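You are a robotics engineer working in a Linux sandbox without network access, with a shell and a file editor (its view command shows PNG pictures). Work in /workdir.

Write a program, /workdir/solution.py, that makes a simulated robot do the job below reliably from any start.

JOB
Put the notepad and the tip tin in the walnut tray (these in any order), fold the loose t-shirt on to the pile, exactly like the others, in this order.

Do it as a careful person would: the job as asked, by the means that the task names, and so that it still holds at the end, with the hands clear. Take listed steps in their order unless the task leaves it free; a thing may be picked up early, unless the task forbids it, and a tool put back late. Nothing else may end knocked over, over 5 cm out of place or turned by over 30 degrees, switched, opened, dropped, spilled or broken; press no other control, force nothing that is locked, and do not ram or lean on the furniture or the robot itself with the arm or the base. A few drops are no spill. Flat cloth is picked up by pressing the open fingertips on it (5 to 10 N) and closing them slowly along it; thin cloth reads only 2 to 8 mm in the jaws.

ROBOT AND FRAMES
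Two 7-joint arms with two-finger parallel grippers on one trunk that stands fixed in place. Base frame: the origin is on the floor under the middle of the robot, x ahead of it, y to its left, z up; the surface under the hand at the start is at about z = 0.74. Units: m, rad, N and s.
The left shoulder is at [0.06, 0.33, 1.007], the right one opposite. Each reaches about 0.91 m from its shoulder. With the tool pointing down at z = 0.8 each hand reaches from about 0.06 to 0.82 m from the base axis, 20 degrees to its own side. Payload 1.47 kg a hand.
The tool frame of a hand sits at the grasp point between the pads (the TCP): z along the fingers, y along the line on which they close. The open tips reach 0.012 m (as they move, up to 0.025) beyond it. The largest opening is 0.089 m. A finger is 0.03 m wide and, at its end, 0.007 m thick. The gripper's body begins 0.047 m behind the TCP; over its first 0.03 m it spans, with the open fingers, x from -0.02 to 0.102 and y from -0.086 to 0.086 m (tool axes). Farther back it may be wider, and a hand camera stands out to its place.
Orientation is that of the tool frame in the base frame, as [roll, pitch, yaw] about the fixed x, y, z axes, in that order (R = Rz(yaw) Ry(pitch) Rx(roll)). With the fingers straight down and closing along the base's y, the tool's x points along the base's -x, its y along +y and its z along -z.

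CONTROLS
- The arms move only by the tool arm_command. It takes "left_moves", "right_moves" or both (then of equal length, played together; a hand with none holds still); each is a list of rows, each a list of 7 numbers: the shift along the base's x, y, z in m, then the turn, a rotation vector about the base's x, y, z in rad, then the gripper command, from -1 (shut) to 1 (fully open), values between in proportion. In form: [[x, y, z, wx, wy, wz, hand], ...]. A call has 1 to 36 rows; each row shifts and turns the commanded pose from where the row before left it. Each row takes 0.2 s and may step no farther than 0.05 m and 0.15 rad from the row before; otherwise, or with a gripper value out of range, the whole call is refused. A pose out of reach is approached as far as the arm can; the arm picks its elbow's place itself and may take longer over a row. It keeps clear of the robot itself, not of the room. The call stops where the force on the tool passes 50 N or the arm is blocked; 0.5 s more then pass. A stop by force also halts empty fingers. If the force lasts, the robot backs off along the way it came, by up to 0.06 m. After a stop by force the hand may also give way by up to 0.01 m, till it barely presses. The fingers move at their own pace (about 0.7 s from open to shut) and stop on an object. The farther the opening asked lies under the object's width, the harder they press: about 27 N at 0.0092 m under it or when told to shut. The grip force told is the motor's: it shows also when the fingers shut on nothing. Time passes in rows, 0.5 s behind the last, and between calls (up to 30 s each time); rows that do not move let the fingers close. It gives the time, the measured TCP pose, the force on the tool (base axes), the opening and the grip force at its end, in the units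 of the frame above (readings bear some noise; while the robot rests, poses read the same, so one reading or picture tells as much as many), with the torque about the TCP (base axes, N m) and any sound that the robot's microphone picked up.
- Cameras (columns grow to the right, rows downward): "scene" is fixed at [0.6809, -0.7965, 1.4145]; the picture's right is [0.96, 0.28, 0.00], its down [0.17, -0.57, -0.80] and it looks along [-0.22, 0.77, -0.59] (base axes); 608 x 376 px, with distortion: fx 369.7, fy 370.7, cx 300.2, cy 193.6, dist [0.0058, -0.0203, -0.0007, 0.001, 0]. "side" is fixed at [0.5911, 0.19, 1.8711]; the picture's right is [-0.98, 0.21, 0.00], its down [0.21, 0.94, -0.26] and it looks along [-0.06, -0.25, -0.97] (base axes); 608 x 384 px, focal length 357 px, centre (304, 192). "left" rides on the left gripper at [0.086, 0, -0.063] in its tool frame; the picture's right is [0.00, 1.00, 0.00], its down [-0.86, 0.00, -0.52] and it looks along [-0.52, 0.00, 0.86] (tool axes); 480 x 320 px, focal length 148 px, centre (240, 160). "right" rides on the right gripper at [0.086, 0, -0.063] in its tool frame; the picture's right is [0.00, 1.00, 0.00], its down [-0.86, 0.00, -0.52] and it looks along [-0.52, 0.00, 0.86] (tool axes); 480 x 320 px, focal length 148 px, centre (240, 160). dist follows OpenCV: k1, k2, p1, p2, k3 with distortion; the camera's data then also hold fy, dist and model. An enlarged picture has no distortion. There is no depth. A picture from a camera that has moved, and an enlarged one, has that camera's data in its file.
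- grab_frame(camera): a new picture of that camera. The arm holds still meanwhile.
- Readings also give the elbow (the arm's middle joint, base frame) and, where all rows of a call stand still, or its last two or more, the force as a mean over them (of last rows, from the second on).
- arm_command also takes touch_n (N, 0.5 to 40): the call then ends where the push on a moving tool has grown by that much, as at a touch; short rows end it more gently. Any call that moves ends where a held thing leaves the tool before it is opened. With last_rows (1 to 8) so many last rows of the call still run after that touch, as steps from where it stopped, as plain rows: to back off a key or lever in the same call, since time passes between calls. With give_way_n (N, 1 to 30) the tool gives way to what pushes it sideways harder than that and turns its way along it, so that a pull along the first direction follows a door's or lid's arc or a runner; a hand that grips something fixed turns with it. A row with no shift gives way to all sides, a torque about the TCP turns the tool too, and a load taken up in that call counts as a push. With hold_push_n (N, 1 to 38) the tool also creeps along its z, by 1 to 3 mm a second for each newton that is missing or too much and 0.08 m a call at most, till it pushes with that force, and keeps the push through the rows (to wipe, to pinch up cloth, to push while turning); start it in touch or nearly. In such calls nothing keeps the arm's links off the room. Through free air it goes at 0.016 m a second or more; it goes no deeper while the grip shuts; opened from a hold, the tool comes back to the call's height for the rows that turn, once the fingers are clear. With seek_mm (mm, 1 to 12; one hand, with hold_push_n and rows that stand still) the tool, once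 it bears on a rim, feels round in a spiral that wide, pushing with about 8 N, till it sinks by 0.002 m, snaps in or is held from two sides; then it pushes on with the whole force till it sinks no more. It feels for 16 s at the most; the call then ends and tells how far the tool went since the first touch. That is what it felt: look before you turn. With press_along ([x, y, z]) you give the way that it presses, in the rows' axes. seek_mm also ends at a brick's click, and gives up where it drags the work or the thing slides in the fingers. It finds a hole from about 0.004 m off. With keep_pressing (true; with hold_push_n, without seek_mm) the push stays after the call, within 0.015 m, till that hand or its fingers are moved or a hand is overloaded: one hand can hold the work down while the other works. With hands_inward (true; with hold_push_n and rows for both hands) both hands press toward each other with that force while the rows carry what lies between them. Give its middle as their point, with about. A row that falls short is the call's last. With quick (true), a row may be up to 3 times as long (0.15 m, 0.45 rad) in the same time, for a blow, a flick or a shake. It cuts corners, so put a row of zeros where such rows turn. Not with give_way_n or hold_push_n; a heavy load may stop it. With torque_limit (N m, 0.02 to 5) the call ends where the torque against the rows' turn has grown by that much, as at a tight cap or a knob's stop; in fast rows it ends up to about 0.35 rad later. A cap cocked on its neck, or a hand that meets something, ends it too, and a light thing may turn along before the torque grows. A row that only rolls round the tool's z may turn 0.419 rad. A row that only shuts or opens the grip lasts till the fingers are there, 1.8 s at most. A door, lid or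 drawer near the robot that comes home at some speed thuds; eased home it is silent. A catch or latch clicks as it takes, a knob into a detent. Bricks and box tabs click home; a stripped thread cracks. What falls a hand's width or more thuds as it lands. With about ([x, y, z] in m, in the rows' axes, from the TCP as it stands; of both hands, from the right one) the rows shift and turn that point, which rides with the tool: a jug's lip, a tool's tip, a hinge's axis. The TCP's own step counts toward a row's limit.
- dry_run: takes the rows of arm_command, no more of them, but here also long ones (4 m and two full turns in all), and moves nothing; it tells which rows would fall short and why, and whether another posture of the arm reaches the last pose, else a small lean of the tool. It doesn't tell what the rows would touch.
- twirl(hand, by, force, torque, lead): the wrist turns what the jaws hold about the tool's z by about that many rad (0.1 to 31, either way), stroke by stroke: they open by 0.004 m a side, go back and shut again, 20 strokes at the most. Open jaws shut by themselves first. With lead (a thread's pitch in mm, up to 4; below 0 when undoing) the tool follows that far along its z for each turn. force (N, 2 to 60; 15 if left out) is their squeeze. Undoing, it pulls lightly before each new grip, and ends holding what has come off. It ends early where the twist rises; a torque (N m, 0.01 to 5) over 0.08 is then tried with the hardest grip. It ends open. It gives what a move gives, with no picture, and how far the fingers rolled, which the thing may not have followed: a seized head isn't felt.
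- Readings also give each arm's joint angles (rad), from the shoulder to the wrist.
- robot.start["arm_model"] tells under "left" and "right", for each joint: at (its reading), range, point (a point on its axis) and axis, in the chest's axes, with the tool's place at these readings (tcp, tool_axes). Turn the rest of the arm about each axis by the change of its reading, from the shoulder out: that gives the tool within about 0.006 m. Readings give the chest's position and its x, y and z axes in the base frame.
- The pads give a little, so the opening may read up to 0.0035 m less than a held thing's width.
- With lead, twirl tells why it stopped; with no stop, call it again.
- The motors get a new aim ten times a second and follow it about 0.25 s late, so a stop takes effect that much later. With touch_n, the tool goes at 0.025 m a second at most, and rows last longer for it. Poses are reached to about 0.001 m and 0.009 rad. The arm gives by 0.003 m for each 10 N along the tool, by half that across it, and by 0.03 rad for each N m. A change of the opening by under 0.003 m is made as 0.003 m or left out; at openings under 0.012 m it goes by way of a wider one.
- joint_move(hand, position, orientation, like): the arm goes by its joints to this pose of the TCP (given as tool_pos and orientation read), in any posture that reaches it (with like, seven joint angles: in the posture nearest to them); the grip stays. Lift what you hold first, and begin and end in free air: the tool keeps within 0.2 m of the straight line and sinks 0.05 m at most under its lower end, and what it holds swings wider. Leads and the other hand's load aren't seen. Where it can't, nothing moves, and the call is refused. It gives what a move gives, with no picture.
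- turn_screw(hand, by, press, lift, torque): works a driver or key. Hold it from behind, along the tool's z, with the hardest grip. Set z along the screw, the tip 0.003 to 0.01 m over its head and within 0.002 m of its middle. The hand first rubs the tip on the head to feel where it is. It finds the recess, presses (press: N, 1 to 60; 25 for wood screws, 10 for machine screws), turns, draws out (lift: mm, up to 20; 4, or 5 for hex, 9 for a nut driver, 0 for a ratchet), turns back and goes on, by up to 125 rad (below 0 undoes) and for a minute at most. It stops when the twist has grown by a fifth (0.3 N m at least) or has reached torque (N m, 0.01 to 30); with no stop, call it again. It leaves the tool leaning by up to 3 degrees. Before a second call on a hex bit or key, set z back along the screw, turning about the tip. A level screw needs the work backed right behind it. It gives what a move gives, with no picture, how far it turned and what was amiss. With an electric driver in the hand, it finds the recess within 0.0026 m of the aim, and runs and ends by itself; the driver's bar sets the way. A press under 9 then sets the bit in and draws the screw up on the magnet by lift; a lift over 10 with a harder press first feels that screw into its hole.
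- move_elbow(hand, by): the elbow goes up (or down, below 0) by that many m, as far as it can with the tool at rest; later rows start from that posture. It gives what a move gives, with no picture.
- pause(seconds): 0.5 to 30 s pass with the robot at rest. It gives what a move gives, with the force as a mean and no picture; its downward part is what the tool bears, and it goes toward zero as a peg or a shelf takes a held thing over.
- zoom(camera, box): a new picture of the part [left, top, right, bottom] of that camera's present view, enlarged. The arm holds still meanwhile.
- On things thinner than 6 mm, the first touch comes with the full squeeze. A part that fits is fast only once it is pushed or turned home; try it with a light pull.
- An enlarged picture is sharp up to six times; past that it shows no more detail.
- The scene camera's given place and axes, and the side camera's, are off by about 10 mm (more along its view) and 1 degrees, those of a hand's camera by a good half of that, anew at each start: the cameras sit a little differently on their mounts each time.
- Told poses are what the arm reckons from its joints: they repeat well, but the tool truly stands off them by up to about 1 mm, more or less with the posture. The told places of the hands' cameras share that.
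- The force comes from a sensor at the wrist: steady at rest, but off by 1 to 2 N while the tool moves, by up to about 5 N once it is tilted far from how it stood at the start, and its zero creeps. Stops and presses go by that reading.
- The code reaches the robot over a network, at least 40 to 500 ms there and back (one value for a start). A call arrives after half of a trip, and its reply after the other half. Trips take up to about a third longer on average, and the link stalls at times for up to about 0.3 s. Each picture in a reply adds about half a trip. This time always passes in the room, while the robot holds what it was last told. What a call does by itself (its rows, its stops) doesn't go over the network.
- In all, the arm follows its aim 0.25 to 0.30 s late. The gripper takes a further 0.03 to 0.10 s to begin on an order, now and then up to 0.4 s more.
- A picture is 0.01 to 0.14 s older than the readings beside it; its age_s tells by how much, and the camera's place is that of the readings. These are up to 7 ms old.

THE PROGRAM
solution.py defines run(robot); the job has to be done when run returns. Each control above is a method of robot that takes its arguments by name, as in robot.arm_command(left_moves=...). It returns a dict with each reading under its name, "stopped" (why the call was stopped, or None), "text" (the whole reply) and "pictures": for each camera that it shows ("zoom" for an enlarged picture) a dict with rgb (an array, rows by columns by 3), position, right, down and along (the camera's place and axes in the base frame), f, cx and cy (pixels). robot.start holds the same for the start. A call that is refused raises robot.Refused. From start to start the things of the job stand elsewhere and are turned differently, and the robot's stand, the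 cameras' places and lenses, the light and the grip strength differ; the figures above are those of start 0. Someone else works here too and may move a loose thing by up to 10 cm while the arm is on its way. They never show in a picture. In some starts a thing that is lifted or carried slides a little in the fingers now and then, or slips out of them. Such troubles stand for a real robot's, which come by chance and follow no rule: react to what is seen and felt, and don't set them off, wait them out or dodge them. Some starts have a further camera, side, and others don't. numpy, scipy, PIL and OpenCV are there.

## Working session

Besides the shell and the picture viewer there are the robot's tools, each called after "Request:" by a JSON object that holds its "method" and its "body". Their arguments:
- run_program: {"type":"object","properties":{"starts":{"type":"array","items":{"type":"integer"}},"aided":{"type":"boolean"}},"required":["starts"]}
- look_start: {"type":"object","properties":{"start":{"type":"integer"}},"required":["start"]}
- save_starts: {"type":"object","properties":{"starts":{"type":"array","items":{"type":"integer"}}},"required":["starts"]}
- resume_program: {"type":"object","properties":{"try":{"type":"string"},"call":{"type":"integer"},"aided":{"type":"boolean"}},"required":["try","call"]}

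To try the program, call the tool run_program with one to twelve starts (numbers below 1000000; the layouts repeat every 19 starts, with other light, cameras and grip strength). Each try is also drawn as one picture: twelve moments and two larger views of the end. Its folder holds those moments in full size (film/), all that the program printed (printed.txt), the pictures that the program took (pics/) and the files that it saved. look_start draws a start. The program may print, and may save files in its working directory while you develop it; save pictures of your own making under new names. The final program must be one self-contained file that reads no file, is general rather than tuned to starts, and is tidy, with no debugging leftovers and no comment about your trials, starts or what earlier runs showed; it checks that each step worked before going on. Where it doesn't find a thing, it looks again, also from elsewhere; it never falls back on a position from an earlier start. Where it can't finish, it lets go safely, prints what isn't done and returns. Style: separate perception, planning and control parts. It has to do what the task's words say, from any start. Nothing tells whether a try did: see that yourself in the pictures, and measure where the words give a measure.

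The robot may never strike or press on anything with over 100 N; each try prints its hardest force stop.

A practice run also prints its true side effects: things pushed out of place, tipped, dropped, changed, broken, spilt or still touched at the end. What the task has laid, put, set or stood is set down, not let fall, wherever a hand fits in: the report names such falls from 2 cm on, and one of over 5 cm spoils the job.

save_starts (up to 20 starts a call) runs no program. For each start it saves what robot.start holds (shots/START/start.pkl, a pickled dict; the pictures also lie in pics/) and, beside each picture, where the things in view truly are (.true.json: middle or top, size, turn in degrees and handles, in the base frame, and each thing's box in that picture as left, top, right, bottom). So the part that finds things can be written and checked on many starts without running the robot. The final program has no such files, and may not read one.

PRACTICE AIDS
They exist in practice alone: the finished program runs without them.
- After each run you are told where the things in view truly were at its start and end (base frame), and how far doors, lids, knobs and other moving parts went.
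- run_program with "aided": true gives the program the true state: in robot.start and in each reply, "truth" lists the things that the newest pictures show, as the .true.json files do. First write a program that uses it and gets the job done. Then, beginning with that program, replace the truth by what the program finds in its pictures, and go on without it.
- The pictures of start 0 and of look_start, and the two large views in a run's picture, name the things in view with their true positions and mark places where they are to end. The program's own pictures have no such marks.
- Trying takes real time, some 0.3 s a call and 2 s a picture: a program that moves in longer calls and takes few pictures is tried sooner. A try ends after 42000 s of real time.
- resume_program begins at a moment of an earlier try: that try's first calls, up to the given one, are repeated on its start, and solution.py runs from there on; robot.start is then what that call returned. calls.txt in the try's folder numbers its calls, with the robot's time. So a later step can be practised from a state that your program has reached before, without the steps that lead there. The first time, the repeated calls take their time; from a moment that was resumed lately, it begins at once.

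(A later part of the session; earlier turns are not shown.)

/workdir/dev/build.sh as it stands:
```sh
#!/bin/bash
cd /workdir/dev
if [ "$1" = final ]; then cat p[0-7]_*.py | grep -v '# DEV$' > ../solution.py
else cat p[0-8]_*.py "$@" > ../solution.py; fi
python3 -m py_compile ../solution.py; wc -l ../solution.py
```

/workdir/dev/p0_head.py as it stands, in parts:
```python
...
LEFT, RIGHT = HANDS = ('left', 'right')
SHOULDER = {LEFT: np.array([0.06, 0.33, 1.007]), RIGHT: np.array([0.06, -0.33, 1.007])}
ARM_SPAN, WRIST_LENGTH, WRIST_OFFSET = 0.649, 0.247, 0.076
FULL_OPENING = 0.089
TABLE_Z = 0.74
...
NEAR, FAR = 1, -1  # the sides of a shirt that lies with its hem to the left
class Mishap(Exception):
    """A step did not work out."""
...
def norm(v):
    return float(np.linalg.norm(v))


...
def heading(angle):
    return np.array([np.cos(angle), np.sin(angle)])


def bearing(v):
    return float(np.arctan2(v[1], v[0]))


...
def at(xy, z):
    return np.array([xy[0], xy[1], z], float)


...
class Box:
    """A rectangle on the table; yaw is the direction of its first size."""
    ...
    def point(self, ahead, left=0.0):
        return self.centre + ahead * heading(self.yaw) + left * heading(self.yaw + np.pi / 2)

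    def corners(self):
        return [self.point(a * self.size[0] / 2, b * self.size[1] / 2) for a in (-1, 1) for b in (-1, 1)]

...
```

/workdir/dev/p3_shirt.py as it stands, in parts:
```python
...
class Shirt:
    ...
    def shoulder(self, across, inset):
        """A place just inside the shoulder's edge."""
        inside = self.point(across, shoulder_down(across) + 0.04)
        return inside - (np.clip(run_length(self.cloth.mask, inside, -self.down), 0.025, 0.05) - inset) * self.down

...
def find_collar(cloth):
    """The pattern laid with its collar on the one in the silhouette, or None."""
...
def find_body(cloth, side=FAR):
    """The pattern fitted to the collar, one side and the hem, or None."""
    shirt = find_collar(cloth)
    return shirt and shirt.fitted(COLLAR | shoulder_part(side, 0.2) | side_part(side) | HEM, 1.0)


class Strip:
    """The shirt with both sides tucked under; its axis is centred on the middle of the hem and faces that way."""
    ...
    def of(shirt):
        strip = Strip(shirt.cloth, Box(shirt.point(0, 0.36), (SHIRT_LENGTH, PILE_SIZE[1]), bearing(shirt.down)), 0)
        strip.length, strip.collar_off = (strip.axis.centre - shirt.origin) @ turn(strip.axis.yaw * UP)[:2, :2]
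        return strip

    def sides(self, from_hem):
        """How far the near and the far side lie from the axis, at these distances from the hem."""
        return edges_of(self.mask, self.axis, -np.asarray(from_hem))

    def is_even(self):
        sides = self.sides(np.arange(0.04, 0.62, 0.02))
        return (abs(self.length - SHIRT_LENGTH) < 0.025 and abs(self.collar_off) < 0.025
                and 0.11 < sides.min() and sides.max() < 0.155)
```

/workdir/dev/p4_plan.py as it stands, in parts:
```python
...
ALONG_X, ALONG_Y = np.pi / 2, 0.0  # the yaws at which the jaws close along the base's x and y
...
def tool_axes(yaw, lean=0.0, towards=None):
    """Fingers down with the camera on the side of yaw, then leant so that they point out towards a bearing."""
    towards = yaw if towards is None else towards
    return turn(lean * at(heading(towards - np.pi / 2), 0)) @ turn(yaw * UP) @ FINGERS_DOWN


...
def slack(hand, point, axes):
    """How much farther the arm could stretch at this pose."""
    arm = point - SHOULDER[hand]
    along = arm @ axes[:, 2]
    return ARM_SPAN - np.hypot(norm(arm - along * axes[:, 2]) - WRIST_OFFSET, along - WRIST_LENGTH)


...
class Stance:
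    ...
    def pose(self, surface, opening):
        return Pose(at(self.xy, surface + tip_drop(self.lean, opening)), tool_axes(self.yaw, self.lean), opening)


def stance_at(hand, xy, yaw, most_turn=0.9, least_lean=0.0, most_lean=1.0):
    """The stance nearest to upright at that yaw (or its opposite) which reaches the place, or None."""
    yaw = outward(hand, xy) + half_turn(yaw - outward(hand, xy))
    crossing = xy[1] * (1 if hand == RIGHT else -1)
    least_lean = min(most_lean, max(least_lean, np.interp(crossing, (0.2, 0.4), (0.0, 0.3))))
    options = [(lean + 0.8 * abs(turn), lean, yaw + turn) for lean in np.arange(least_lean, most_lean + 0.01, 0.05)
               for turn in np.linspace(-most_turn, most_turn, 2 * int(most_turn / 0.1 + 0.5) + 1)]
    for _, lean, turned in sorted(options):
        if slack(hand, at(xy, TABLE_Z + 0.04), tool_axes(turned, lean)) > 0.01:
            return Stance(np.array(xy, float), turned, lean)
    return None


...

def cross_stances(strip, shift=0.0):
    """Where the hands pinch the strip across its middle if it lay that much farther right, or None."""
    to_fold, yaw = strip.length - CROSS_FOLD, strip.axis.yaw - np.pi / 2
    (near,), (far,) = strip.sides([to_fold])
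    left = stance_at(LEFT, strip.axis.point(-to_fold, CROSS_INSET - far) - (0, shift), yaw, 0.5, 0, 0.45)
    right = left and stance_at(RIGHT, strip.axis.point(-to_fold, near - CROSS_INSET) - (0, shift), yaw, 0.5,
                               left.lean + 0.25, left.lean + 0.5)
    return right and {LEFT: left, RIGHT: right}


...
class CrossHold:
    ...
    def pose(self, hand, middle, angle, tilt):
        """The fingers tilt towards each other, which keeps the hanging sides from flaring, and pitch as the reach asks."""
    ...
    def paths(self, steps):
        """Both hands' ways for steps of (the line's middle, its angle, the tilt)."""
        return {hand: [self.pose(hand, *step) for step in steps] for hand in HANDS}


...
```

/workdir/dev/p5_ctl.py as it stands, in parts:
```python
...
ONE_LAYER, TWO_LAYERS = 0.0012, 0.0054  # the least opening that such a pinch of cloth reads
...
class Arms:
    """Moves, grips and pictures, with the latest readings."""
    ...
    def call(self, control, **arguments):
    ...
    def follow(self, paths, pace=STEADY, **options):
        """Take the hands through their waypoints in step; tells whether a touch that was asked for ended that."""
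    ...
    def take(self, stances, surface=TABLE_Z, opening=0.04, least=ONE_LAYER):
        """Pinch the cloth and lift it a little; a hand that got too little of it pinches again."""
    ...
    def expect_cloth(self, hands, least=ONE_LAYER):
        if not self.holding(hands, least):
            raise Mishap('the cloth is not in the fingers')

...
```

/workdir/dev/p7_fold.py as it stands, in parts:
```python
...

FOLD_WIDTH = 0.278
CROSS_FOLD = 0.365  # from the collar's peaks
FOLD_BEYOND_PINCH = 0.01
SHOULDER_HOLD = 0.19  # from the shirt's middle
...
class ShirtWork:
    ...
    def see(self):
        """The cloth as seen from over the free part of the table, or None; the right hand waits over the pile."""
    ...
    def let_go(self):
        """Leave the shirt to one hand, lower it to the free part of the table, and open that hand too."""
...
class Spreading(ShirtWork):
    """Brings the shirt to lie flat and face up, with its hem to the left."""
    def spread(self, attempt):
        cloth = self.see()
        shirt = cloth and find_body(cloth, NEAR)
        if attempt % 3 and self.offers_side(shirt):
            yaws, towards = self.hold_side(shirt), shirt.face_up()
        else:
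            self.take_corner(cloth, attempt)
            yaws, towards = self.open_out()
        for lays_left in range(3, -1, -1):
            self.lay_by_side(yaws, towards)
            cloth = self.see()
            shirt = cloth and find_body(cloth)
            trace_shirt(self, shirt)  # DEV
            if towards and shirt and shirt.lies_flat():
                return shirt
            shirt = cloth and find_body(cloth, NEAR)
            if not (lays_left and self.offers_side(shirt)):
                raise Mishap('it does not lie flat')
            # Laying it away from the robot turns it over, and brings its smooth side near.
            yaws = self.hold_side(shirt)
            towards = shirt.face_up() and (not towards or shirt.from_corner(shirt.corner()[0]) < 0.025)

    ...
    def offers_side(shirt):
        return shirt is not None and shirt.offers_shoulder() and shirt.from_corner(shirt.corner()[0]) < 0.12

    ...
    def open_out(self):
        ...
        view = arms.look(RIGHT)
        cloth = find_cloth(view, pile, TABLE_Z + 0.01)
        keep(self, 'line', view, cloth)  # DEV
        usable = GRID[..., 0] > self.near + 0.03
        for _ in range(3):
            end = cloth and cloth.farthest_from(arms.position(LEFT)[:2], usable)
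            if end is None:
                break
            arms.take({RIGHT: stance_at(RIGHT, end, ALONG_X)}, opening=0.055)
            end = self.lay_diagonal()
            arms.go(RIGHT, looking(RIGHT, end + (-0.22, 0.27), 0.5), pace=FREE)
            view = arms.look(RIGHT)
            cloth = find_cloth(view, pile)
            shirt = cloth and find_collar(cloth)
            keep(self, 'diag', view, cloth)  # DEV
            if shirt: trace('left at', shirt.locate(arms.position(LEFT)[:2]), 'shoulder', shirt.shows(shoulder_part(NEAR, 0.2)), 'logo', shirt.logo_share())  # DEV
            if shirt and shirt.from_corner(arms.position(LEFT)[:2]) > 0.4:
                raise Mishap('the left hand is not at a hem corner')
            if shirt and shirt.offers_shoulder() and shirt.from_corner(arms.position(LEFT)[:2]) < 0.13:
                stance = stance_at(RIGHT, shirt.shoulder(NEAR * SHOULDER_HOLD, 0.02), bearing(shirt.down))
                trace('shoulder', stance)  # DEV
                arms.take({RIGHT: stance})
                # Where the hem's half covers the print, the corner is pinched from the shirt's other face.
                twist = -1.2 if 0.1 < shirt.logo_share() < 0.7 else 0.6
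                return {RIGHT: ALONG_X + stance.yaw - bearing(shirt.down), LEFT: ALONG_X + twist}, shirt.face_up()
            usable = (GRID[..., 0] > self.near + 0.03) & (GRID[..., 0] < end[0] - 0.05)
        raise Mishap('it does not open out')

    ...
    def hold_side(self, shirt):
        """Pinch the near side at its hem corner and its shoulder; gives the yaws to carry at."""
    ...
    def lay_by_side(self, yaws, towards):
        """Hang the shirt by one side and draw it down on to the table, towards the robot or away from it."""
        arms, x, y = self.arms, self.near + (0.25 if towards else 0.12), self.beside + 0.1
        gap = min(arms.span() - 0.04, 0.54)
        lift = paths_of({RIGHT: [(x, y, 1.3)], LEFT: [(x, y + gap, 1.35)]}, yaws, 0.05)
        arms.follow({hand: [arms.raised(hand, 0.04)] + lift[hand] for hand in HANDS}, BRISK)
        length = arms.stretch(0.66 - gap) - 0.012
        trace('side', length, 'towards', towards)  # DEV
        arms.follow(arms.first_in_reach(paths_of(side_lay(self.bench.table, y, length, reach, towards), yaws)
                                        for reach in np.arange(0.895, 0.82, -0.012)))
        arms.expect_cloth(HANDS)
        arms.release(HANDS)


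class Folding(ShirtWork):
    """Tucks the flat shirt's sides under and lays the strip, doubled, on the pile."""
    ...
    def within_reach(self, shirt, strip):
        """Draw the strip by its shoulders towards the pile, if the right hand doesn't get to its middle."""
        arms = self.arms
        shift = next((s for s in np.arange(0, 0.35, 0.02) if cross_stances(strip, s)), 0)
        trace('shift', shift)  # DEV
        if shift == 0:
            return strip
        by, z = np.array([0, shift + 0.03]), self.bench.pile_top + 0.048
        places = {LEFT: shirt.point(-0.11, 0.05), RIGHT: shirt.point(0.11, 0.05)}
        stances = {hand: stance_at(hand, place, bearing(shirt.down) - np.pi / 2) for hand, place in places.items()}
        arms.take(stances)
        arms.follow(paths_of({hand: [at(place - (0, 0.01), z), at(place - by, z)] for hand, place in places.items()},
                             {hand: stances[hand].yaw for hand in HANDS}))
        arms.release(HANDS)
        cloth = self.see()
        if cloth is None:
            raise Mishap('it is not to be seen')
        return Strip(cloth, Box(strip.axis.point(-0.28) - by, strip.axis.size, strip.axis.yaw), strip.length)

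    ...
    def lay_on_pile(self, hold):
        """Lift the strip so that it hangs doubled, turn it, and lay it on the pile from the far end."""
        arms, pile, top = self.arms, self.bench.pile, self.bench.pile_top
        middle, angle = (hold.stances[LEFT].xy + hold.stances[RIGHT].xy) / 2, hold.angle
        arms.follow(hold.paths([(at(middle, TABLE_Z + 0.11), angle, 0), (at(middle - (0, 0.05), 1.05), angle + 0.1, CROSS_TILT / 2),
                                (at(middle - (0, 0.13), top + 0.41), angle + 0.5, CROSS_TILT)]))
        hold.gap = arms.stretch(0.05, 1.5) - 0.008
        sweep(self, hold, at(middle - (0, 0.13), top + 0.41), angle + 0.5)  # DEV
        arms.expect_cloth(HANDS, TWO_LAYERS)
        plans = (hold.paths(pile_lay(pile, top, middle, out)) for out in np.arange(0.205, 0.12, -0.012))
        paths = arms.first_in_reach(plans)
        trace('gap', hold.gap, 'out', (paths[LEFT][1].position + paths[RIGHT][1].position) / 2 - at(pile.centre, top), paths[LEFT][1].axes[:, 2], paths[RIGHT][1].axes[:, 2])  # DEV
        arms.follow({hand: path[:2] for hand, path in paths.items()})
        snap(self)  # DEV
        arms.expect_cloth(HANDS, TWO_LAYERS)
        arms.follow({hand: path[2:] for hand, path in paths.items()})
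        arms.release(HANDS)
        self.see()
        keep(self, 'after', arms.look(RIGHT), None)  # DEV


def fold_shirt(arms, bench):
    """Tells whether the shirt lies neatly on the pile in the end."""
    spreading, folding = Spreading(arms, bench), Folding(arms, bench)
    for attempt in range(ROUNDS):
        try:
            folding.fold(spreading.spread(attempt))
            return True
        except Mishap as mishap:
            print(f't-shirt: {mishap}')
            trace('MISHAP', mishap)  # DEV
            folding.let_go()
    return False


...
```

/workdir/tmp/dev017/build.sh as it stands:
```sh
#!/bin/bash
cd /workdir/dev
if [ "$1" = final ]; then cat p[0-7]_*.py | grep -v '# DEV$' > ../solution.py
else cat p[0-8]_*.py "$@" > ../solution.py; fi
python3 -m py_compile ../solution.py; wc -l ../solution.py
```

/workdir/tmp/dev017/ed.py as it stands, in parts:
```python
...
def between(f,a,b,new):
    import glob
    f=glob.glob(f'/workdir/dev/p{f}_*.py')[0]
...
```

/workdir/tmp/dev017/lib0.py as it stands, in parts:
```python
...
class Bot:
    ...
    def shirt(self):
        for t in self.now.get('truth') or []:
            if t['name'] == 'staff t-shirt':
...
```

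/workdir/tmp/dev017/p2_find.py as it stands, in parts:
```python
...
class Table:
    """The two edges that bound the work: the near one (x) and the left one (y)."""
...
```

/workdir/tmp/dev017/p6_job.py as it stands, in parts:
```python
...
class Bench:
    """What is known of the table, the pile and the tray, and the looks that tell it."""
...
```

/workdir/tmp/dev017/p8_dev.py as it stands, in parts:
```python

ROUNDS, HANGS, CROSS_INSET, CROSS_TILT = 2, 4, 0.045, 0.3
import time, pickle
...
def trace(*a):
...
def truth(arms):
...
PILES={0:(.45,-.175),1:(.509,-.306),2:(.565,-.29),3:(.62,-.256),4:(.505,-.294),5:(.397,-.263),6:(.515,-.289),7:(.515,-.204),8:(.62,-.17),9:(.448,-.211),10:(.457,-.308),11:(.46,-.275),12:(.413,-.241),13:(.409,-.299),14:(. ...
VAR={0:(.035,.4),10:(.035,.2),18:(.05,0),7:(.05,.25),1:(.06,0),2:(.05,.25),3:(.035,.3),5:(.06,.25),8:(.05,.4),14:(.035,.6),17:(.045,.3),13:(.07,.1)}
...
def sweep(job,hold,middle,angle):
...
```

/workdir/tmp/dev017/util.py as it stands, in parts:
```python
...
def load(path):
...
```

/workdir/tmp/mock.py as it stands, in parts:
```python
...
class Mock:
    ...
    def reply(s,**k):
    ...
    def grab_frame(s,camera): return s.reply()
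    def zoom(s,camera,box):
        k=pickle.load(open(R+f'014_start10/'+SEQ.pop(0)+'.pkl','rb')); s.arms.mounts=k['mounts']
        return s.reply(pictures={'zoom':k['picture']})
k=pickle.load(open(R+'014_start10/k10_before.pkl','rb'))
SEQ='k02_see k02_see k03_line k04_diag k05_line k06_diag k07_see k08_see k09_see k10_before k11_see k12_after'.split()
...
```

```bash
cd /workdir; cat > tmp/ed6.py <<'E'
import sys; sys.path.insert(0,'/workdir/dev'); from ed import *
sub(4,"""        if slack(hand, at(xy, TABLE_Z + 0.04), tool_axes(turned, lean)) > 0.01:
""","""        wrist = xy - WRIST_LENGTH * np.sin(lean) * heading(turned)
        if (slack(hand, at(xy, TABLE_Z + 0.04), tool_axes(turned, lean)) > 0.01
                and norm(wrist - SHOULDER[OTHER[hand]][:2]) > WRIST_CLEARANCE):
""")
sub(0,"ARM_SPAN, WRIST","OTHER = {LEFT: RIGHT, RIGHT: LEFT}\nWRIST_CLEARANCE = 0.22  # from the other arm's foot\nARM_SPAN, WRIST")
sub(7,"stance = stance_at(RIGHT, shirt.shoulder(NEAR * SHOULDER_HOLD, 0.02), bearing(shirt.down))","stance = stance_at(RIGHT, shirt.shoulder(NEAR * SHOULDER_HOLD, 0.02), bearing(shirt.down), most_turn=1.2)")
sub(7,"arms.take({RIGHT: stance_at(RIGHT, end, ALONG_X)}, opening=0.055)","arms.take({RIGHT: stance_at(RIGHT, end, ALONG_X, most_turn=1.2)}, opening=0.055)")
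sub(4,"""def cross_stances(strip, shift=0.0):
    \"\"\"Where the hands pinch the strip across its middle if it lay that much farther right, or None.\"\"\"""","""def cross_stances(strip, shift=(0.0, 0.0)):
    \"\"\"Where the hands pinch the strip across its middle if it were shifted by so much, or None.\"\"\"""")
sub(4,"CROSS_INSET - far) - (0, shift)","CROSS_INSET - far) + shift")
sub(4,"near - CROSS_INSET) - (0, shift)","near - CROSS_INSET) + shift")
between(7,"        shift = next((s for s in np.arange(0, 0.35","        places = {LEFT: shirt.point(-0.11","""        way = np.array([0.3 if strip.axis.centre[0] < 0.45 else 0.0, -1.0])
        shift = next((s for s in np.arange(0, 0.35, 0.02) if cross_stances(strip, s * way * (0.5, 1))), 0)
        trace('shift', shift)  # DEV
        if shift == 0:
            return strip
        by, z = (shift + 0.03) * way, self.bench.pile_top + 0.048
""")
sub(7,"at(place - by, z)]","at(place + by, z)]")
sub(7,"Box(strip.axis.point(-0.28) - by,","Box(strip.axis.point(-0.28) + by * (0.5, 1),")
sub(7,"""        sweep(self, hold, at(middle - (0, 0.13), top + 0.41), angle + 0.5)  # DEV
        arms.expect_cloth(HANDS, TWO_LAYERS)
""","        arms.expect_cloth(HANDS)\n")
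sub(7,"""        snap(self)  # DEV
        arms.expect_cloth(HANDS, TWO_LAYERS)
""","""        experiments(self, hold, paths)  # DEV
        arms.expect_cloth(HANDS)
""")
sub(7,"    for attempt in range(ROUNDS):\n","    for attempt in range(ROUNDS):\n        if late(): break  # DEV\n")
sub(7,"        for lays_left in range(3, -1, -1):\n","        for lays_left in range(3, -1, -1):\n            if late(1.2): raise Mishap('late')  # DEV\n")
sub(7,"0.11 < sides" if 0 else "FOLD_WIDTH = 0.278\n","FOLD_WIDTH = 0.262\n")
sub(3,"0.11 < sides.min()","0.1 < sides.min()")
sub(8,"ROUNDS, HANGS, CROSS_INSET, CROSS_TILT = 2, 4, 0.045, 0.3","ROUNDS, CROSS_INSET, CROSS_TILT = 3, 0.04, 0.3\nLIMIT=4800\ndef late(f=1): return time.time()-T0>LIMIT*f")
between(8,"VAR={",None,'''VAR={0:(.035,.262),10:(.045,.262),18:(.045,.278),7:(.035,.25),1:(.04,.262),2:(.045,.262),3:(.035,.262),5:(.04,.25),8:(.04,.278),14:(.04,.262),17:(.04,.262),13:(.04,.262)}
START={}
def variant(robot):
    global CROSS_INSET, FOLD_WIDTH
    START.update(robot.start)
    p=[t for t in robot.start.get('truth') or [] if t['name']=='folded red t-shirt']
    if not p: return
    p=max(p,key=lambda t:t['centre'][2])
    lay=min(PILES,key=lambda k:norm(np.subtract(PILES[k],p['centre'][:2])))
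    CROSS_INSET, FOLD_WIDTH = VAR.get(lay,(CROSS_INSET, FOLD_WIDTH)); trace('VARIANT',lay,CROSS_INSET,FOLD_WIDTH)
def snap(job,tag):
    pics={}; truths=[]
    for cam in ('scene','side'):
        p=START['pictures'].get(cam)
        if p is None: continue
        q=np.array([at(c,0.8) for c in Box(job.bench.pile.centre,(0.46,0.42),job.bench.pile.yaw).corners()])-p['position']
        uv=np.stack([q@p['right'],q@p['down']],-1)/(q@p['along'])[:,None]*p['f']+(p['cx'],p['cy'])
        h,w=np.shape(p['rgb'])[:2]; box=[int(v) for v in np.clip(np.r_[uv.min(0),uv.max(0)],0,(w,h,w,h))]
        try: pics[cam]=dict(job.arms.call('zoom',camera=cam,box=box)['pictures']['zoom']); truths+=job.arms.readings.get('truth') or []
        except Mishap as e: trace(e)
    job.arms.readings['truth']=truths
    COUNT[1]+=1; trace('SNAP',COUNT[1],tag,'call',COUNT[0],truth(job.arms))
    pickle.dump(dict(tag=tag,pics=pics,truth=truths,pile=vars(job.bench.pile)),open(f's{COUNT[1]:02d}.pkl','wb'))
def experiments(job,hold,paths):
    arms,pile,top=job.arms,job.bench.pile,job.bench.pile_top; a=pile.yaw+np.pi/2; gap=hold.gap
    out=float(((paths[LEFT][1].position+paths[RIGHT][1].position)[:2]/2-pile.centre)@heading(pile.yaw))
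    def P(steps):
        res={h:[] for h in HANDS}
        for s,z,tl,tr,slack_ in steps:
            hold.gap=gap-slack_
            for h,t in ((LEFT,tl),(RIGHT,tr)): res[h].append(hold.pose(h,at(pile.point(s),top+z),a,t))
        hold.gap=gap; return res
    o=min(out,0.185)
    for tl,tr,sl,early in ((0.2,0.2,0,0),(0,0,0,0),(0.35,0.35,0,0),(0.5,0.5,0,0),(0.1,0.1,0.03,0),(0.5,0.5,0,1),(0.6,0.3,0,0)):
        if late(1.45): break
        tag=f'{tl}/{tr}/{sl}/{early}'
        arms.follow({h:[q[0],q[1],q[1],q[1]] for h,q in P([(out-0.01,0.40,tl,tr,sl),(out,0.39,tl,tr,sl)]).items()})
        m=0 if early else 1
        arms.follow(P([(o,0.35,tl,tr,sl),(o-0.08,0.277,tl,tr,sl),(0.02,0.2,tl*m,tr*m,sl*m),(-0.11,0.08,tl*m/2,tr*m/2,sl*m/2),(-0.17,0.045,0,0,0)]))
        snap(job,tag)
        arms.follow(P([(-0.1,0.1,0,0,0),(0.1,0.32,0.1,0.1,0),(out-0.01,0.4,0.2,0.2,0)]))
    arms.follow({h:[paths[h][1]]*3 for h in HANDS})
''')
E
python3 tmp/ed6.py; dev/build.sh; python3 - <<'E'
s=open('/workdir/tmp/mock.py').read()
s=s[:s.index("k=pickle.load(open(R+'014_start10/k10_before")].replace("R+f'014_start10/'+SEQ.pop(0)","R+SEQ.pop(0).replace(':','/')").replace("    def zoom(s,camera,box):\n","    def zoom(s,camera,box):\n        if camera in('scene','side'): return s.reply(pictures={'zoom':{}})\n")
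s+='''
def seq(t): return ['017_start'+q for q in t.split()]
k=pickle.load(open(R+'017_start10/k07_before.pkl','rb'))
SEQ=seq('10:k01_see 10:k01_see 10:k02_line 10:k03_diag 10:k04_see 10:k05_see 10:k06_see 10:k07_before 10:k08_see 10:k09_after')
START.update(pickle.load(open('/workdir/shots/10/start.pkl','rb')))
m=Mock(0); a=m.arms=Arms(m); a.mounts=k['mounts']; b=Bench.__new__(Bench); b.arms=a; b.pile_top=0.78; b.pile=Box(**k['pile']); b.table=Table(**k['table'])
print(fold_shirt(a,b), m.t, SEQ)
s=Spreading(a,b)
SEQ=seq('10:k04_see 10:k04_see'); s.spread(1); print(SEQ)
SEQ=seq('10:k06_see 10:k03_diag 10:k03_diag 10:k02_line 10:k08_see'); 
try: s.spread(1)
except Mishap as e: print(e)
print(SEQ); s.let_go()
SEQ=seq('10:k04_see'); c=s.see(); sh=find_body(c,NEAR); print(s.offers_side(sh)); s.lay_by_side(s.hold_side(sh),False); s.hold_side(sh); s.let_go()
F=Folding(a,b); SEQ=seq('10:k06_see 10:k06_see'); sh=find_collar(F.see()); st=Strip.of(sh)
cs=cross_stances; cross_stances=lambda s,x=(0,0): x[1]<-0.01 and cs(s,x); print(F.within_reach(sh,st).axis, st.axis)
'''
open('/workdir/tmp/mock.py','w').write(s)
E
python3 tmp/mock.py; grep -v '^[0-9]' tmp/mk/log.txt | cut -c1-220
```

```text
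1536 ../solution.py
True 179.79999999999896 []
[]
it does not open out
[]
True
Box(centre=array([0.44 , 0.532]), size=(0.68, 0.286), yaw=1.646319863226213) Box(centre=array([0.439, 0.531]), size=(0.68, 0.286), yaw=1.6504282548346048)
    KEEP 1 see call 4 None
    tip [0.456 0.403] Stance(xy=([0.453, 0.227]), yaw=1.1800, lean=0.0)
    KEEP 2 line call 13 None
    diagonal 0.7390 -0.1394 0.6999
    dry ok
    KEEP 3 diag call 24 None
    left at [0.223 0.589] shoulder 1.0 logo 0.9329
    shoulder Stance(xy=([0.322, 0.249]), yaw=0.6841, lean=0.0733)
    side 0.5632 towards True
    dry ok
    KEEP 4 see call 37 None
    shirt [ 0.483 -0.135] [[-0.999  0.002] [-0.053  0.98 ]] logo 1.0352 flat True collar 1.00 far shoulder 1.00 far side 0.97 hem 1.00
    tuck 0.1210 0.115 {'left': Stance(xy=([0.333, 0.512]), yaw=1.6250, lean=0.0), 'right': Stance(xy=([ 0.359, -0.085]), yaw=1.6250, lean=0.0)}
    KEEP 5 see call 48 None
    shirt [ 0.451 -0.144] [[-1.    -0.011] [-0.066  0.994]] logo 0.9517 flat True collar 1.00 far shoulder 1.00 far side 1.00 hem 0.88
    near fold [0.121 0.109]
    tuck -0.128 -0.1261 {'left': Stance(xy=([0.533, 0.511]), yaw=1.6367, lean=0.0), 'right': Stance(xy=([ 0.575, -0.092]), yaw=1.6367, lean=0.0)}
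    KEEP 6 see call 59 None
    strip Box(centre=([0.439, 0.531]), size=(0.68, 0.286), yaw=1.6504) 0.6795 [[0.138 0.13  0.128 0.129 0.127 0.128 0.13  0.134] [0.136 0.132 0.129 0.127 0.127 0.126 0.13  0.134]]
    shift 0.0
    cross {'left': Stance(xy=([0.551, 0.224]), yaw=0.0796, lean=0.0), 'right': Stance(xy=([0.374, 0.21 ]), yaw=0.0796, lean=0.25)}
    KEEP 7 before call 60 None
    dry ok
    gap 0.2099 out [0.205 0.001 0.39 ] [ 0.805 -0.292 -0.516] [ 0.25   0.524 -0.814]
    SNAP 8 0.2/0.2/0/0 call 72 None
    SNAP 9 0/0/0/0 call 77 None
    SNAP 10 0.35/0.35/0/0 call 82 None
    SNAP 11 0.5/0.5/0/0 call 87 None
    SNAP 12 0.1/0.1/0.03/0 call 92 None
    SNAP 13 0.5/0.5/0/1 call 97 None
    SNAP 14 0.6/0.3/0/0 call 102 None
    KEEP 15 see call 110 None
    KEEP 16 after call 111 None
    KEEP 17 see call 115 None
    hold side {'left': Stance(xy=([0.256, 0.504]), yaw=1.5327, lean=0.0), 'right': Stance(xy=([ 0.296, -0.067]), yaw=1.5327, lean=0.0)} corner off 0.0247
    side 0.5914 towards True
    dry ok
    KEEP 18 see call 128 None
    shirt [ 0.483 -0.135] [[-0.999  0.002] [-0.053  0.98 ]] logo 1.0352 flat True collar 1.00 far shoulder 1.00 far side 0.97 hem 1.00
    KEEP 19 see call 132 None
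    KEEP 20 see call 144 None
    tip [ 0.746 -0.121] Stance(xy=([ 0.735, -0.103]), yaw=-0.7260, lean=0.4)
    KEEP 21 line call 153 None
    diagonal 0.7390 -0.1394 0.6999
    dry ok
    KEEP 22 diag call 164 None
    KEEP 23 see call 169 None
    hold side {'left': Stance(xy=([0.256, 0.504]), yaw=1.5327, lean=0.0), 'right': Stance(xy=([ 0.296, -0.067]), yaw=1.5327, lean=0.0)} corner off 0.0247
    side 0.5914 towards False
    dry ok
    hold side {'left': Stance(xy=([0.256, 0.504]), yaw=1.5327, lean=0.0), 'right': Stance(xy=([ 0.296, -0.067]), yaw=1.5327, lean=0.0)} corner off 0.0247
    KEEP 24 see call 189 None
    shift 0.02
    KEEP 25 see call 199 None
```

```bash
cd /workdir; sed -i 's/shirt.from_corner(shirt.corner()\[0\]) < 0.025)/shirt.from_corner(shirt.corner()[0]) < 0.04)/' dev/p7_fold.py; dev/build.sh; python3 tmp/mock.py | head -2
```

```text
1536 ../solution.py
True 179.79999999999896 []
[]
```

Request:
{"method": "run_program", "body": {"starts": [0,1,2,3,5,7,8,10,13,14,17,18], "aided": true}}

```text
start 0: the program ran to its end; ended at 312 s after 199 calls; force stops 0; side effects: none; picture: runs/019_start0/film.png
truly, at the start (base frame, m): notepad middle [0.392, -0.128, 0.787], turned -78.0 degrees; walnut tray top [0.76, -0.24, 0.744], turned -90.0 degrees; tip tin middle [0.499, -0.213, 0.797], turned -92.0 degrees; staff t-shirt middle [0.502, 0.355, 0.784], its own corners (two of the hem, then the upper outer ends) [[0.535, 0.293, 0.741], [0.464, 0.491, 0.748], [0.542, 0.425, 0.741], [0.545, 0.385, 0.741]], the middle of its top edge [0.548, 0.444, 0.741], 14% lying open; folded red t-shirt middle [0.45, -0.175, 0.769], turned -91.0 degrees; folded red t-shirt middle [0.456, -0.185, 0.749], turned -94.0 degrees
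truly, at the end (base frame, m): notepad middle [0.764, -0.201, 0.752], turned -90.0 degrees; walnut tray top [0.76, -0.24, 0.744], turned -90.0 degrees; tip tin middle [0.765, -0.288, 0.762], turned -93.0 degrees; staff t-shirt middle [0.443, 0.325, 0.771], its own corners (two of the hem, then the upper outer ends) [[0.469, 0.371, 0.742], [0.378, 0.179, 0.751], [0.424, 0.292, 0.749], [0.474, 0.283, 0.741]], the middle of its top edge [0.508, 0.256, 0.742], 17% lying open
t-shirt: a hand did not get to its place
t-shirt: a hand did not get to its place
t-shirt: a hand does not get along its way
Not done: the t-shirt folded on the pile

start 1: the program ran to its end; ended at 368 s after 184 calls; force stops 0; side effects: none; picture: runs/019_start1/film.png
truly, at the start (base frame, m): notepad middle [0.454, -0.257, 0.787], turned -81.0 degrees; walnut tray top [0.81, -0.39, 0.744], turned -90.0 degrees; tip tin middle [0.556, -0.347, 0.797], turned -95.0 degrees; staff t-shirt middle [0.551, 0.187, 0.784], its own corners (two of the hem, then the upper outer ends) [[0.576, 0.122, 0.741], [0.532, 0.328, 0.748], [0.601, 0.251, 0.741], [0.598, 0.212, 0.741]], the middle of its top edge [0.609, 0.269, 0.741], 14% lying open; folded red t-shirt middle [0.509, -0.306, 0.769], turned -94.0 degrees; folded red t-shirt middle [0.514, -0.32, 0.749], turned -97.0 degrees
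truly, at the end (base frame, m): notepad middle [0.811, -0.349, 0.752], turned -90.0 degrees; walnut tray top [0.81, -0.39, 0.744], turned -90.0 degrees; tip tin middle [0.812, -0.439, 0.762], turned -100.0 degrees; staff t-shirt middle [0.503, -0.303, 0.792], its own corners (two of the hem, then the upper outer ends) [[0.642, -0.193, 0.786], [0.632, -0.415, 0.784], [0.607, -0.342, 0.796], [0.645, -0.169, 0.785]], the middle of its top edge [0.663, -0.358, 0.781], 31% lying open; folded red t-shirt middle [0.509, -0.306, 0.769], turned -94.0 degrees; folded red t-shirt middle [0.514, -0.32, 0.749], turned -97.0 degrees
Done.

start 2: the program ran to its end; ended at 367 s after 194 calls; force stops 0; side effects: none; picture: runs/019_start2/film.png
truly, at the start (base frame, m): notepad middle [0.508, -0.243, 0.787], turned -79.0 degrees; walnut tray top [0.86, -0.34, 0.744], turned -90.0 degrees; tip tin middle [0.614, -0.328, 0.797], turned -93.0 degrees; staff t-shirt middle [0.54, 0.253, 0.784], its own corners (two of the hem, then the upper outer ends) [[0.543, 0.183, 0.741], [0.566, 0.392, 0.748], [0.607, 0.298, 0.741], [0.592, 0.262, 0.741]], the middle of its top edge [0.621, 0.313, 0.741], 14% lying open; folded red t-shirt middle [0.565, -0.29, 0.769], turned -92.0 degrees; folded red t-shirt middle [0.571, -0.301, 0.749], turned -94.0 degrees
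truly, at the end (base frame, m): notepad middle [0.863, -0.3, 0.752], turned -90.0 degrees; walnut tray top [0.86, -0.34, 0.744], turned -90.0 degrees; tip tin middle [0.861, -0.39, 0.762], turned -94.0 degrees; staff t-shirt middle [0.563, -0.293, 0.794], its own corners (two of the hem, then the upper outer ends) [[0.707, -0.193, 0.781], [0.674, -0.379, 0.787], [0.648, -0.314, 0.799], [0.698, -0.098, 0.744]], the middle of its top edge [0.707, -0.397, 0.783], 30% lying open; folded red t-shirt middle [0.565, -0.29, 0.769], turned -92.0 degrees; folded red t-shirt middle [0.571, -0.301, 0.749], turned -94.0 degrees
Done.

start 3: the program ran to its end; ended at 420 s after 235 calls; force stops 0; side effects: none; picture: runs/019_start3/film.png
truly, at the start (base frame, m): notepad middle [0.548, -0.219, 0.787], turned -71.0 degrees; walnut tray top [0.91, -0.29, 0.744], turned -90.0 degrees; tip tin middle [0.665, -0.288, 0.797], turned -85.0 degrees; staff t-shirt middle [0.605, 0.286, 0.784], its own corners (two of the hem, then the upper outer ends) [[0.617, 0.217, 0.741], [0.614, 0.427, 0.748], [0.666, 0.339, 0.741], [0.656, 0.301, 0.741]], the middle of its top edge [0.678, 0.355, 0.741], 14% lying open; decaf box middle [0.47, -0.93, 0.761], turned -95.0 degrees
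truly, at the end (base frame, m): notepad middle [0.915, -0.248, 0.752], turned -91.0 degrees; walnut tray top [0.91, -0.29, 0.744], turned -90.0 degrees; tip tin middle [0.913, -0.337, 0.762], turned -85.0 degrees; staff t-shirt middle [0.731, 0.336, 0.749], its own corners (two of the hem, then the upper outer ends) [[0.861, -0.071, 0.757], [0.87, 0.182, 0.747], [0.858, 0.654, 0.788], [0.454, 0.18, 0.751]], the middle of its top edge [0.561, 0.538, 0.742], 62% lying open
t-shirt: a hand does not get along its way
t-shirt: a hand does not get along its way
t-shirt: the left hand is not at a hem corner
Not done: the t-shirt folded on the pile

start 5: the program ran to its end; ended at 350 s after 184 calls; force stops 0; side effects: none; picture: runs/019_start5/film.png
truly, at the start (base frame, m): notepad middle [0.337, -0.218, 0.787], turned -77.0 degrees; walnut tray top [0.71, -0.29, 0.744], turned -90.0 degrees; tip tin middle [0.447, -0.299, 0.797], turned -91.0 degrees; staff t-shirt middle [0.451, 0.334, 0.784], its own corners (two of the hem, then the upper outer ends) [[0.434, 0.267, 0.741], [0.514, 0.461, 0.748], [0.528, 0.36, 0.741], [0.503, 0.329, 0.741]], the middle of its top edge [0.545, 0.37, 0.741], 14% lying open; folded red t-shirt middle [0.397, -0.263, 0.769], turned -89.0 degrees; folded red t-shirt middle [0.403, -0.271, 0.749], turned -92.0 degrees
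truly, at the end (base frame, m): notepad middle [0.712, -0.251, 0.752], turned -90.0 degrees; walnut tray top [0.71, -0.29, 0.744], turned -90.0 degrees; tip tin middle [0.714, -0.34, 0.762], turned -91.0 degrees; staff t-shirt middle [0.371, -0.263, 0.794], its own corners (two of the hem, then the upper outer ends) [[0.5, -0.211, 0.799], [0.524, -0.326, 0.785], [0.454, -0.211, 0.791], [0.498, -0.27, 0.785]], the middle of its top edge [0.543, -0.283, 0.781], 26% lying open; folded red t-shirt middle [0.397, -0.263, 0.769], turned -89.0 degrees; folded red t-shirt middle [0.403, -0.271, 0.749], turned -92.0 degrees
Done.

start 7: the program ran to its end; ended at 509 s after 223 calls; force stops 0; side effects: none; picture: runs/019_start7/film.png
truly, at the start (base frame, m): notepad middle [0.454, -0.162, 0.787], turned -74.0 degrees; walnut tray top [0.81, -0.29, 0.744], turned -90.0 degrees; tip tin middle [0.566, -0.238, 0.797], turned -88.0 degrees; staff t-shirt middle [0.454, 0.269, 0.784], its own corners (two of the hem, then the upper outer ends) [[0.465, 0.201, 0.741], [0.464, 0.41, 0.748], [0.516, 0.322, 0.741], [0.505, 0.284, 0.741]], the middle of its top edge [0.527, 0.338, 0.741], 14% lying open; folded red t-shirt middle [0.515, -0.204, 0.769], turned -87.0 degrees; folded red t-shirt middle [0.52, -0.209, 0.749], turned -89.0 degrees
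truly, at the end (base frame, m): notepad middle [0.812, -0.25, 0.752], turned -90.0 degrees; walnut tray top [0.81, -0.29, 0.744], turned -90.0 degrees; tip tin middle [0.814, -0.339, 0.762], turned -88.0 degrees; staff t-shirt middle [0.675, 0.384, 0.751], its own corners (two of the hem, then the upper outer ends) [[0.599, 0.058, 0.742], [0.585, 0.083, 0.742], [0.638, 0.527, 0.741], [0.502, 0.496, 0.744]], the middle of its top edge [0.785, 0.678, 0.767], 51% lying open
t-shirt: the cloth could not be pinched
t-shirt: a hand does not get along its way
t-shirt: the left hand is not at a hem corner
Not done: the t-shirt folded on the pile

start 8: the program ran to its end; ended at 429 s after 210 calls; force stops 0; side effects: none; picture: runs/019_start8/film.png
truly, at the start (base frame, m): notepad middle [0.553, -0.123, 0.787], turned -78.0 degrees; walnut tray top [0.91, -0.19, 0.744], turned -90.0 degrees; tip tin middle [0.661, -0.206, 0.797], turned -92.0 degrees; staff t-shirt middle [0.601, 0.444, 0.784], its own corners (two of the hem, then the upper outer ends) [[0.621, 0.378, 0.741], [0.59, 0.585, 0.748], [0.654, 0.505, 0.741], [0.649, 0.466, 0.741]], the middle of its top edge [0.663, 0.523, 0.741], 14% lying open; decaf box middle [0.47, -0.83, 0.761], turned -95.0 degrees
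truly, at the end (base frame, m): notepad middle [0.906, -0.149, 0.752], turned -90.0 degrees; walnut tray top [0.91, -0.19, 0.744], turned -90.0 degrees; tip tin middle [0.91, -0.24, 0.762], turned -91.0 degrees; staff t-shirt middle [0.737, 0.379, 0.75], its own corners (two of the hem, then the upper outer ends) [[0.807, 0.004, 0.766], [0.647, 0.089, 0.742], [0.595, 0.57, 0.742], [0.556, 0.44, 0.744]], the middle of its top edge [0.791, 0.716, 0.768], 47% lying open
t-shirt: the cloth could not be pinched
t-shirt: it does not open out
Not done: the t-shirt folded on the pile

start 10: the program ran to its end; ended at 557 s after 267 calls; force stops 0; side effects: none; picture: runs/019_start10/film.png
truly, at the start (base frame, m): notepad middle [0.397, -0.263, 0.787], turned -77.0 degrees; walnut tray top [0.76, -0.39, 0.744], turned -90.0 degrees; tip tin middle [0.506, -0.344, 0.797], turned -91.0 degrees; staff t-shirt middle [0.455, 0.106, 0.784], its own corners (two of the hem, then the upper outer ends) [[0.468, 0.038, 0.741], [0.458, 0.248, 0.748], [0.514, 0.162, 0.741], [0.505, 0.123, 0.741]], the middle of its top edge [0.525, 0.178, 0.741], 14% lying open; folded red t-shirt middle [0.457, -0.308, 0.769], turned -89.0 degrees; folded red t-shirt middle [0.463, -0.316, 0.749], turned -92.0 degrees; walnut tray middle [0.76, -0.39, 0.751], turned -90.0 degrees
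truly, at the end (base frame, m): notepad middle [0.761, -0.349, 0.752], turned -90.0 degrees; walnut tray top [0.76, -0.39, 0.744], turned -90.0 degrees; tip tin middle [0.765, -0.439, 0.762], turned -91.0 degrees; staff t-shirt middle [0.441, -0.296, 0.793], its own corners (two of the hem, then the upper outer ends) [[0.576, -0.191, 0.784], [0.593, -0.43, 0.789], [0.543, -0.327, 0.793], [0.563, -0.267, 0.783]], the middle of its top edge [0.617, -0.291, 0.781], 30% lying open; folded red t-shirt middle [0.456, -0.308, 0.769], turned -89.0 degrees; folded red t-shirt middle [0.463, -0.316, 0.749], turned -92.0 degrees
t-shirt: the second tuck spoilt it
Done.

start 13: the program ran to its end; ended at 483 s after 234 calls; force stops 0; side effects: none; picture: runs/019_start13/film.png
truly, at the start (base frame, m): notepad middle [0.347, -0.257, 0.787], turned -73.0 degrees; walnut tray top [0.71, -0.29, 0.744], turned -90.0 degrees; tip tin middle [0.461, -0.332, 0.797], turned -87.0 degrees; staff t-shirt middle [0.472, 0.293, 0.784], its own corners (two of the hem, then the upper outer ends) [[0.453, 0.226, 0.741], [0.539, 0.418, 0.748], [0.55, 0.316, 0.741], [0.524, 0.285, 0.741]], the middle of its top edge [0.567, 0.326, 0.741], 13% lying open; folded red t-shirt middle [0.409, -0.299, 0.769], turned -86.0 degrees; folded red t-shirt middle [0.414, -0.303, 0.749], turned -89.0 degrees
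truly, at the end (base frame, m): notepad middle [0.714, -0.251, 0.752], turned -90.0 degrees; walnut tray top [0.71, -0.291, 0.744], turned -90.0 degrees; tip tin middle [0.718, -0.343, 0.762], turned -87.0 degrees; staff t-shirt middle [0.394, -0.301, 0.795], its own corners (two of the hem, then the upper outer ends) [[0.551, -0.146, 0.771], [0.497, -0.343, 0.785], [0.45, -0.312, 0.802], [0.544, -0.168, 0.784]], the middle of its top edge [0.565, -0.385, 0.79], 30% lying open; folded red t-shirt middle [0.409, -0.299, 0.769], turned -86.0 degrees; folded red t-shirt middle [0.414, -0.303, 0.749], turned -89.0 degrees
Done.

start 14: the program ran to its end; ended at 234 s after 136 calls; force stops 1, the hardest at 50 N; side effects: none; picture: runs/019_start14/film.png
truly, at the start (base frame, m): notepad middle [0.449, 0.057, 0.787], turned -76.0 degrees; walnut tray top [0.81, 0.01, 0.744], turned -90.0 degrees; tip tin middle [0.56, -0.023, 0.797], turned -90.0 degrees; staff t-shirt middle [0.511, 0.594, 0.784], its own corners (two of the hem, then the upper outer ends) [[0.525, 0.526, 0.741], [0.513, 0.736, 0.748], [0.569, 0.65, 0.741], [0.561, 0.612, 0.741]], the middle of its top edge [0.58, 0.667, 0.741], 14% lying open; folded red t-shirt middle [0.509, 0.013, 0.769], turned -89.0 degrees; folded red t-shirt middle [0.516, 0.006, 0.749], turned -91.0 degrees
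truly, at the end (base frame, m): notepad middle [0.829, 0.047, 0.752], turned -84.0 degrees; walnut tray top [0.83, 0.005, 0.744], turned -86.0 degrees; tip tin middle [0.864, -0.04, 0.769], turned -114.0 degrees; staff t-shirt middle [0.72, 0.262, 0.763], its own corners (two of the hem, then the upper outer ends) [[0.555, 0.293, 0.745], [0.742, 0.69, 0.744], [0.636, 0.183, 0.741], [0.608, 0.018, 0.801]], the middle of its top edge [0.718, 0.04, 0.742], 29% lying open; walnut tray middle [0.83, 0.005, 0.751], turned -86.0 degrees; folded red t-shirt middle [0.508, 0.014, 0.769], turned -88.0 degrees; folded red t-shirt middle [0.516, 0.006, 0.749], turned -91.0 degrees
t-shirt: it does not open out
t-shirt: a move ended early (stopped in row 2 (left hand): the force on the tool passed its limit at 50 N (the readings are from after the stop); the commanded pose is now the measured one)
t-shirt: a move ended early (stopped in row 3 (left hand): the held thing left the tool; the commanded pose is now the measured one)
Not done: the t-shirt folded on the pile

start 17: the program ran to its end; ended at 338 s after 177 calls; force stops 1, the hardest at 97 N; side effects: none; picture: runs/019_start17/film.png
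truly, at the start (base frame, m): notepad middle [0.359, 0.081, 0.787], turned -75.0 degrees; walnut tray top [0.71, 0.01, 0.744], turned -90.0 degrees; tip tin middle [0.471, 0.003, 0.797], turned -89.0 degrees; staff t-shirt middle [0.401, 0.6, 0.784], its own corners (two of the hem, then the upper outer ends) [[0.394, 0.531, 0.741], [0.448, 0.734, 0.748], [0.475, 0.635, 0.741], [0.454, 0.601, 0.741]], the middle of its top edge [0.49, 0.648, 0.741], 14% lying open; folded red t-shirt middle [0.42, 0.038, 0.769], turned -87.0 degrees; folded red t-shirt middle [0.425, 0.032, 0.749], turned -90.0 degrees
truly, at the end (base frame, m): notepad middle [0.703, 0.082, 0.752], turned -94.0 degrees; walnut tray top [0.7, 0.043, 0.744], turned -94.0 degrees; tip tin middle [0.7, -0.006, 0.762], turned -93.0 degrees; staff t-shirt middle [0.484, 0.06, 0.798], its own corners (two of the hem, then the upper outer ends) [[0.387, 0.02, 0.785], [0.407, 0.109, 0.837], [0.635, 0.011, 0.772], [0.285, 0.005, 0.78]], the middle of its top edge [0.343, 0.071, 0.787], 24% lying open; folded red t-shirt middle [0.419, 0.034, 0.769], turned -85.0 degrees; folded red t-shirt middle [0.425, 0.032, 0.749], turned -89.0 degrees
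t-shirt: it does not open out
t-shirt: a move ended early (stopped in row 1 (left hand): the force on the tool passed its limit at 97 N (the readings are from after the stop); the commanded pose is now the measured one)
t-shirt: it does not open out
Not done: the t-shirt folded on the pile

start 18: the program ran to its end; ended at 380 s after 197 calls; force stops 0; side effects: none; picture: runs/019_start18/film.png
truly, at the start (base frame, m): notepad middle [0.447, -0.186, 0.787], turned -80.0 degrees; walnut tray top [0.81, -0.29, 0.744], turned -90.0 degrees; tip tin middle [0.551, -0.273, 0.797], turned -94.0 degrees; staff t-shirt middle [0.556, 0.291, 0.784], its own corners (two of the hem, then the upper outer ends) [[0.579, 0.225, 0.741], [0.54, 0.431, 0.748], [0.607, 0.354, 0.741], [0.603, 0.314, 0.741]], the middle of its top edge [0.615, 0.372, 0.741], 14% lying open; folded red t-shirt middle [0.504, -0.234, 0.769], turned -93.0 degrees; folded red t-shirt middle [0.509, -0.246, 0.749], turned -95.0 degrees
truly, at the end (base frame, m): notepad middle [0.81, -0.251, 0.752], turned -90.0 degrees; walnut tray top [0.81, -0.29, 0.744], turned -90.0 degrees; tip tin middle [0.814, -0.341, 0.762], turned -94.0 degrees; staff t-shirt middle [0.486, -0.232, 0.794], its own corners (two of the hem, then the upper outer ends) [[0.632, -0.17, 0.784], [0.63, -0.311, 0.781], [0.583, -0.273, 0.787], [0.605, -0.215, 0.784]], the middle of its top edge [0.668, -0.21, 0.781], 29% lying open; folded red t-shirt middle [0.504, -0.234, 0.769], turned -93.0 degrees; folded red t-shirt middle [0.509, -0.246, 0.749], turned -95.0 degrees
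notepad: a move ended early (stopped in row 4 (right hand): the held thing left the tool; the commanded pose is now the measured one)
Done.
```

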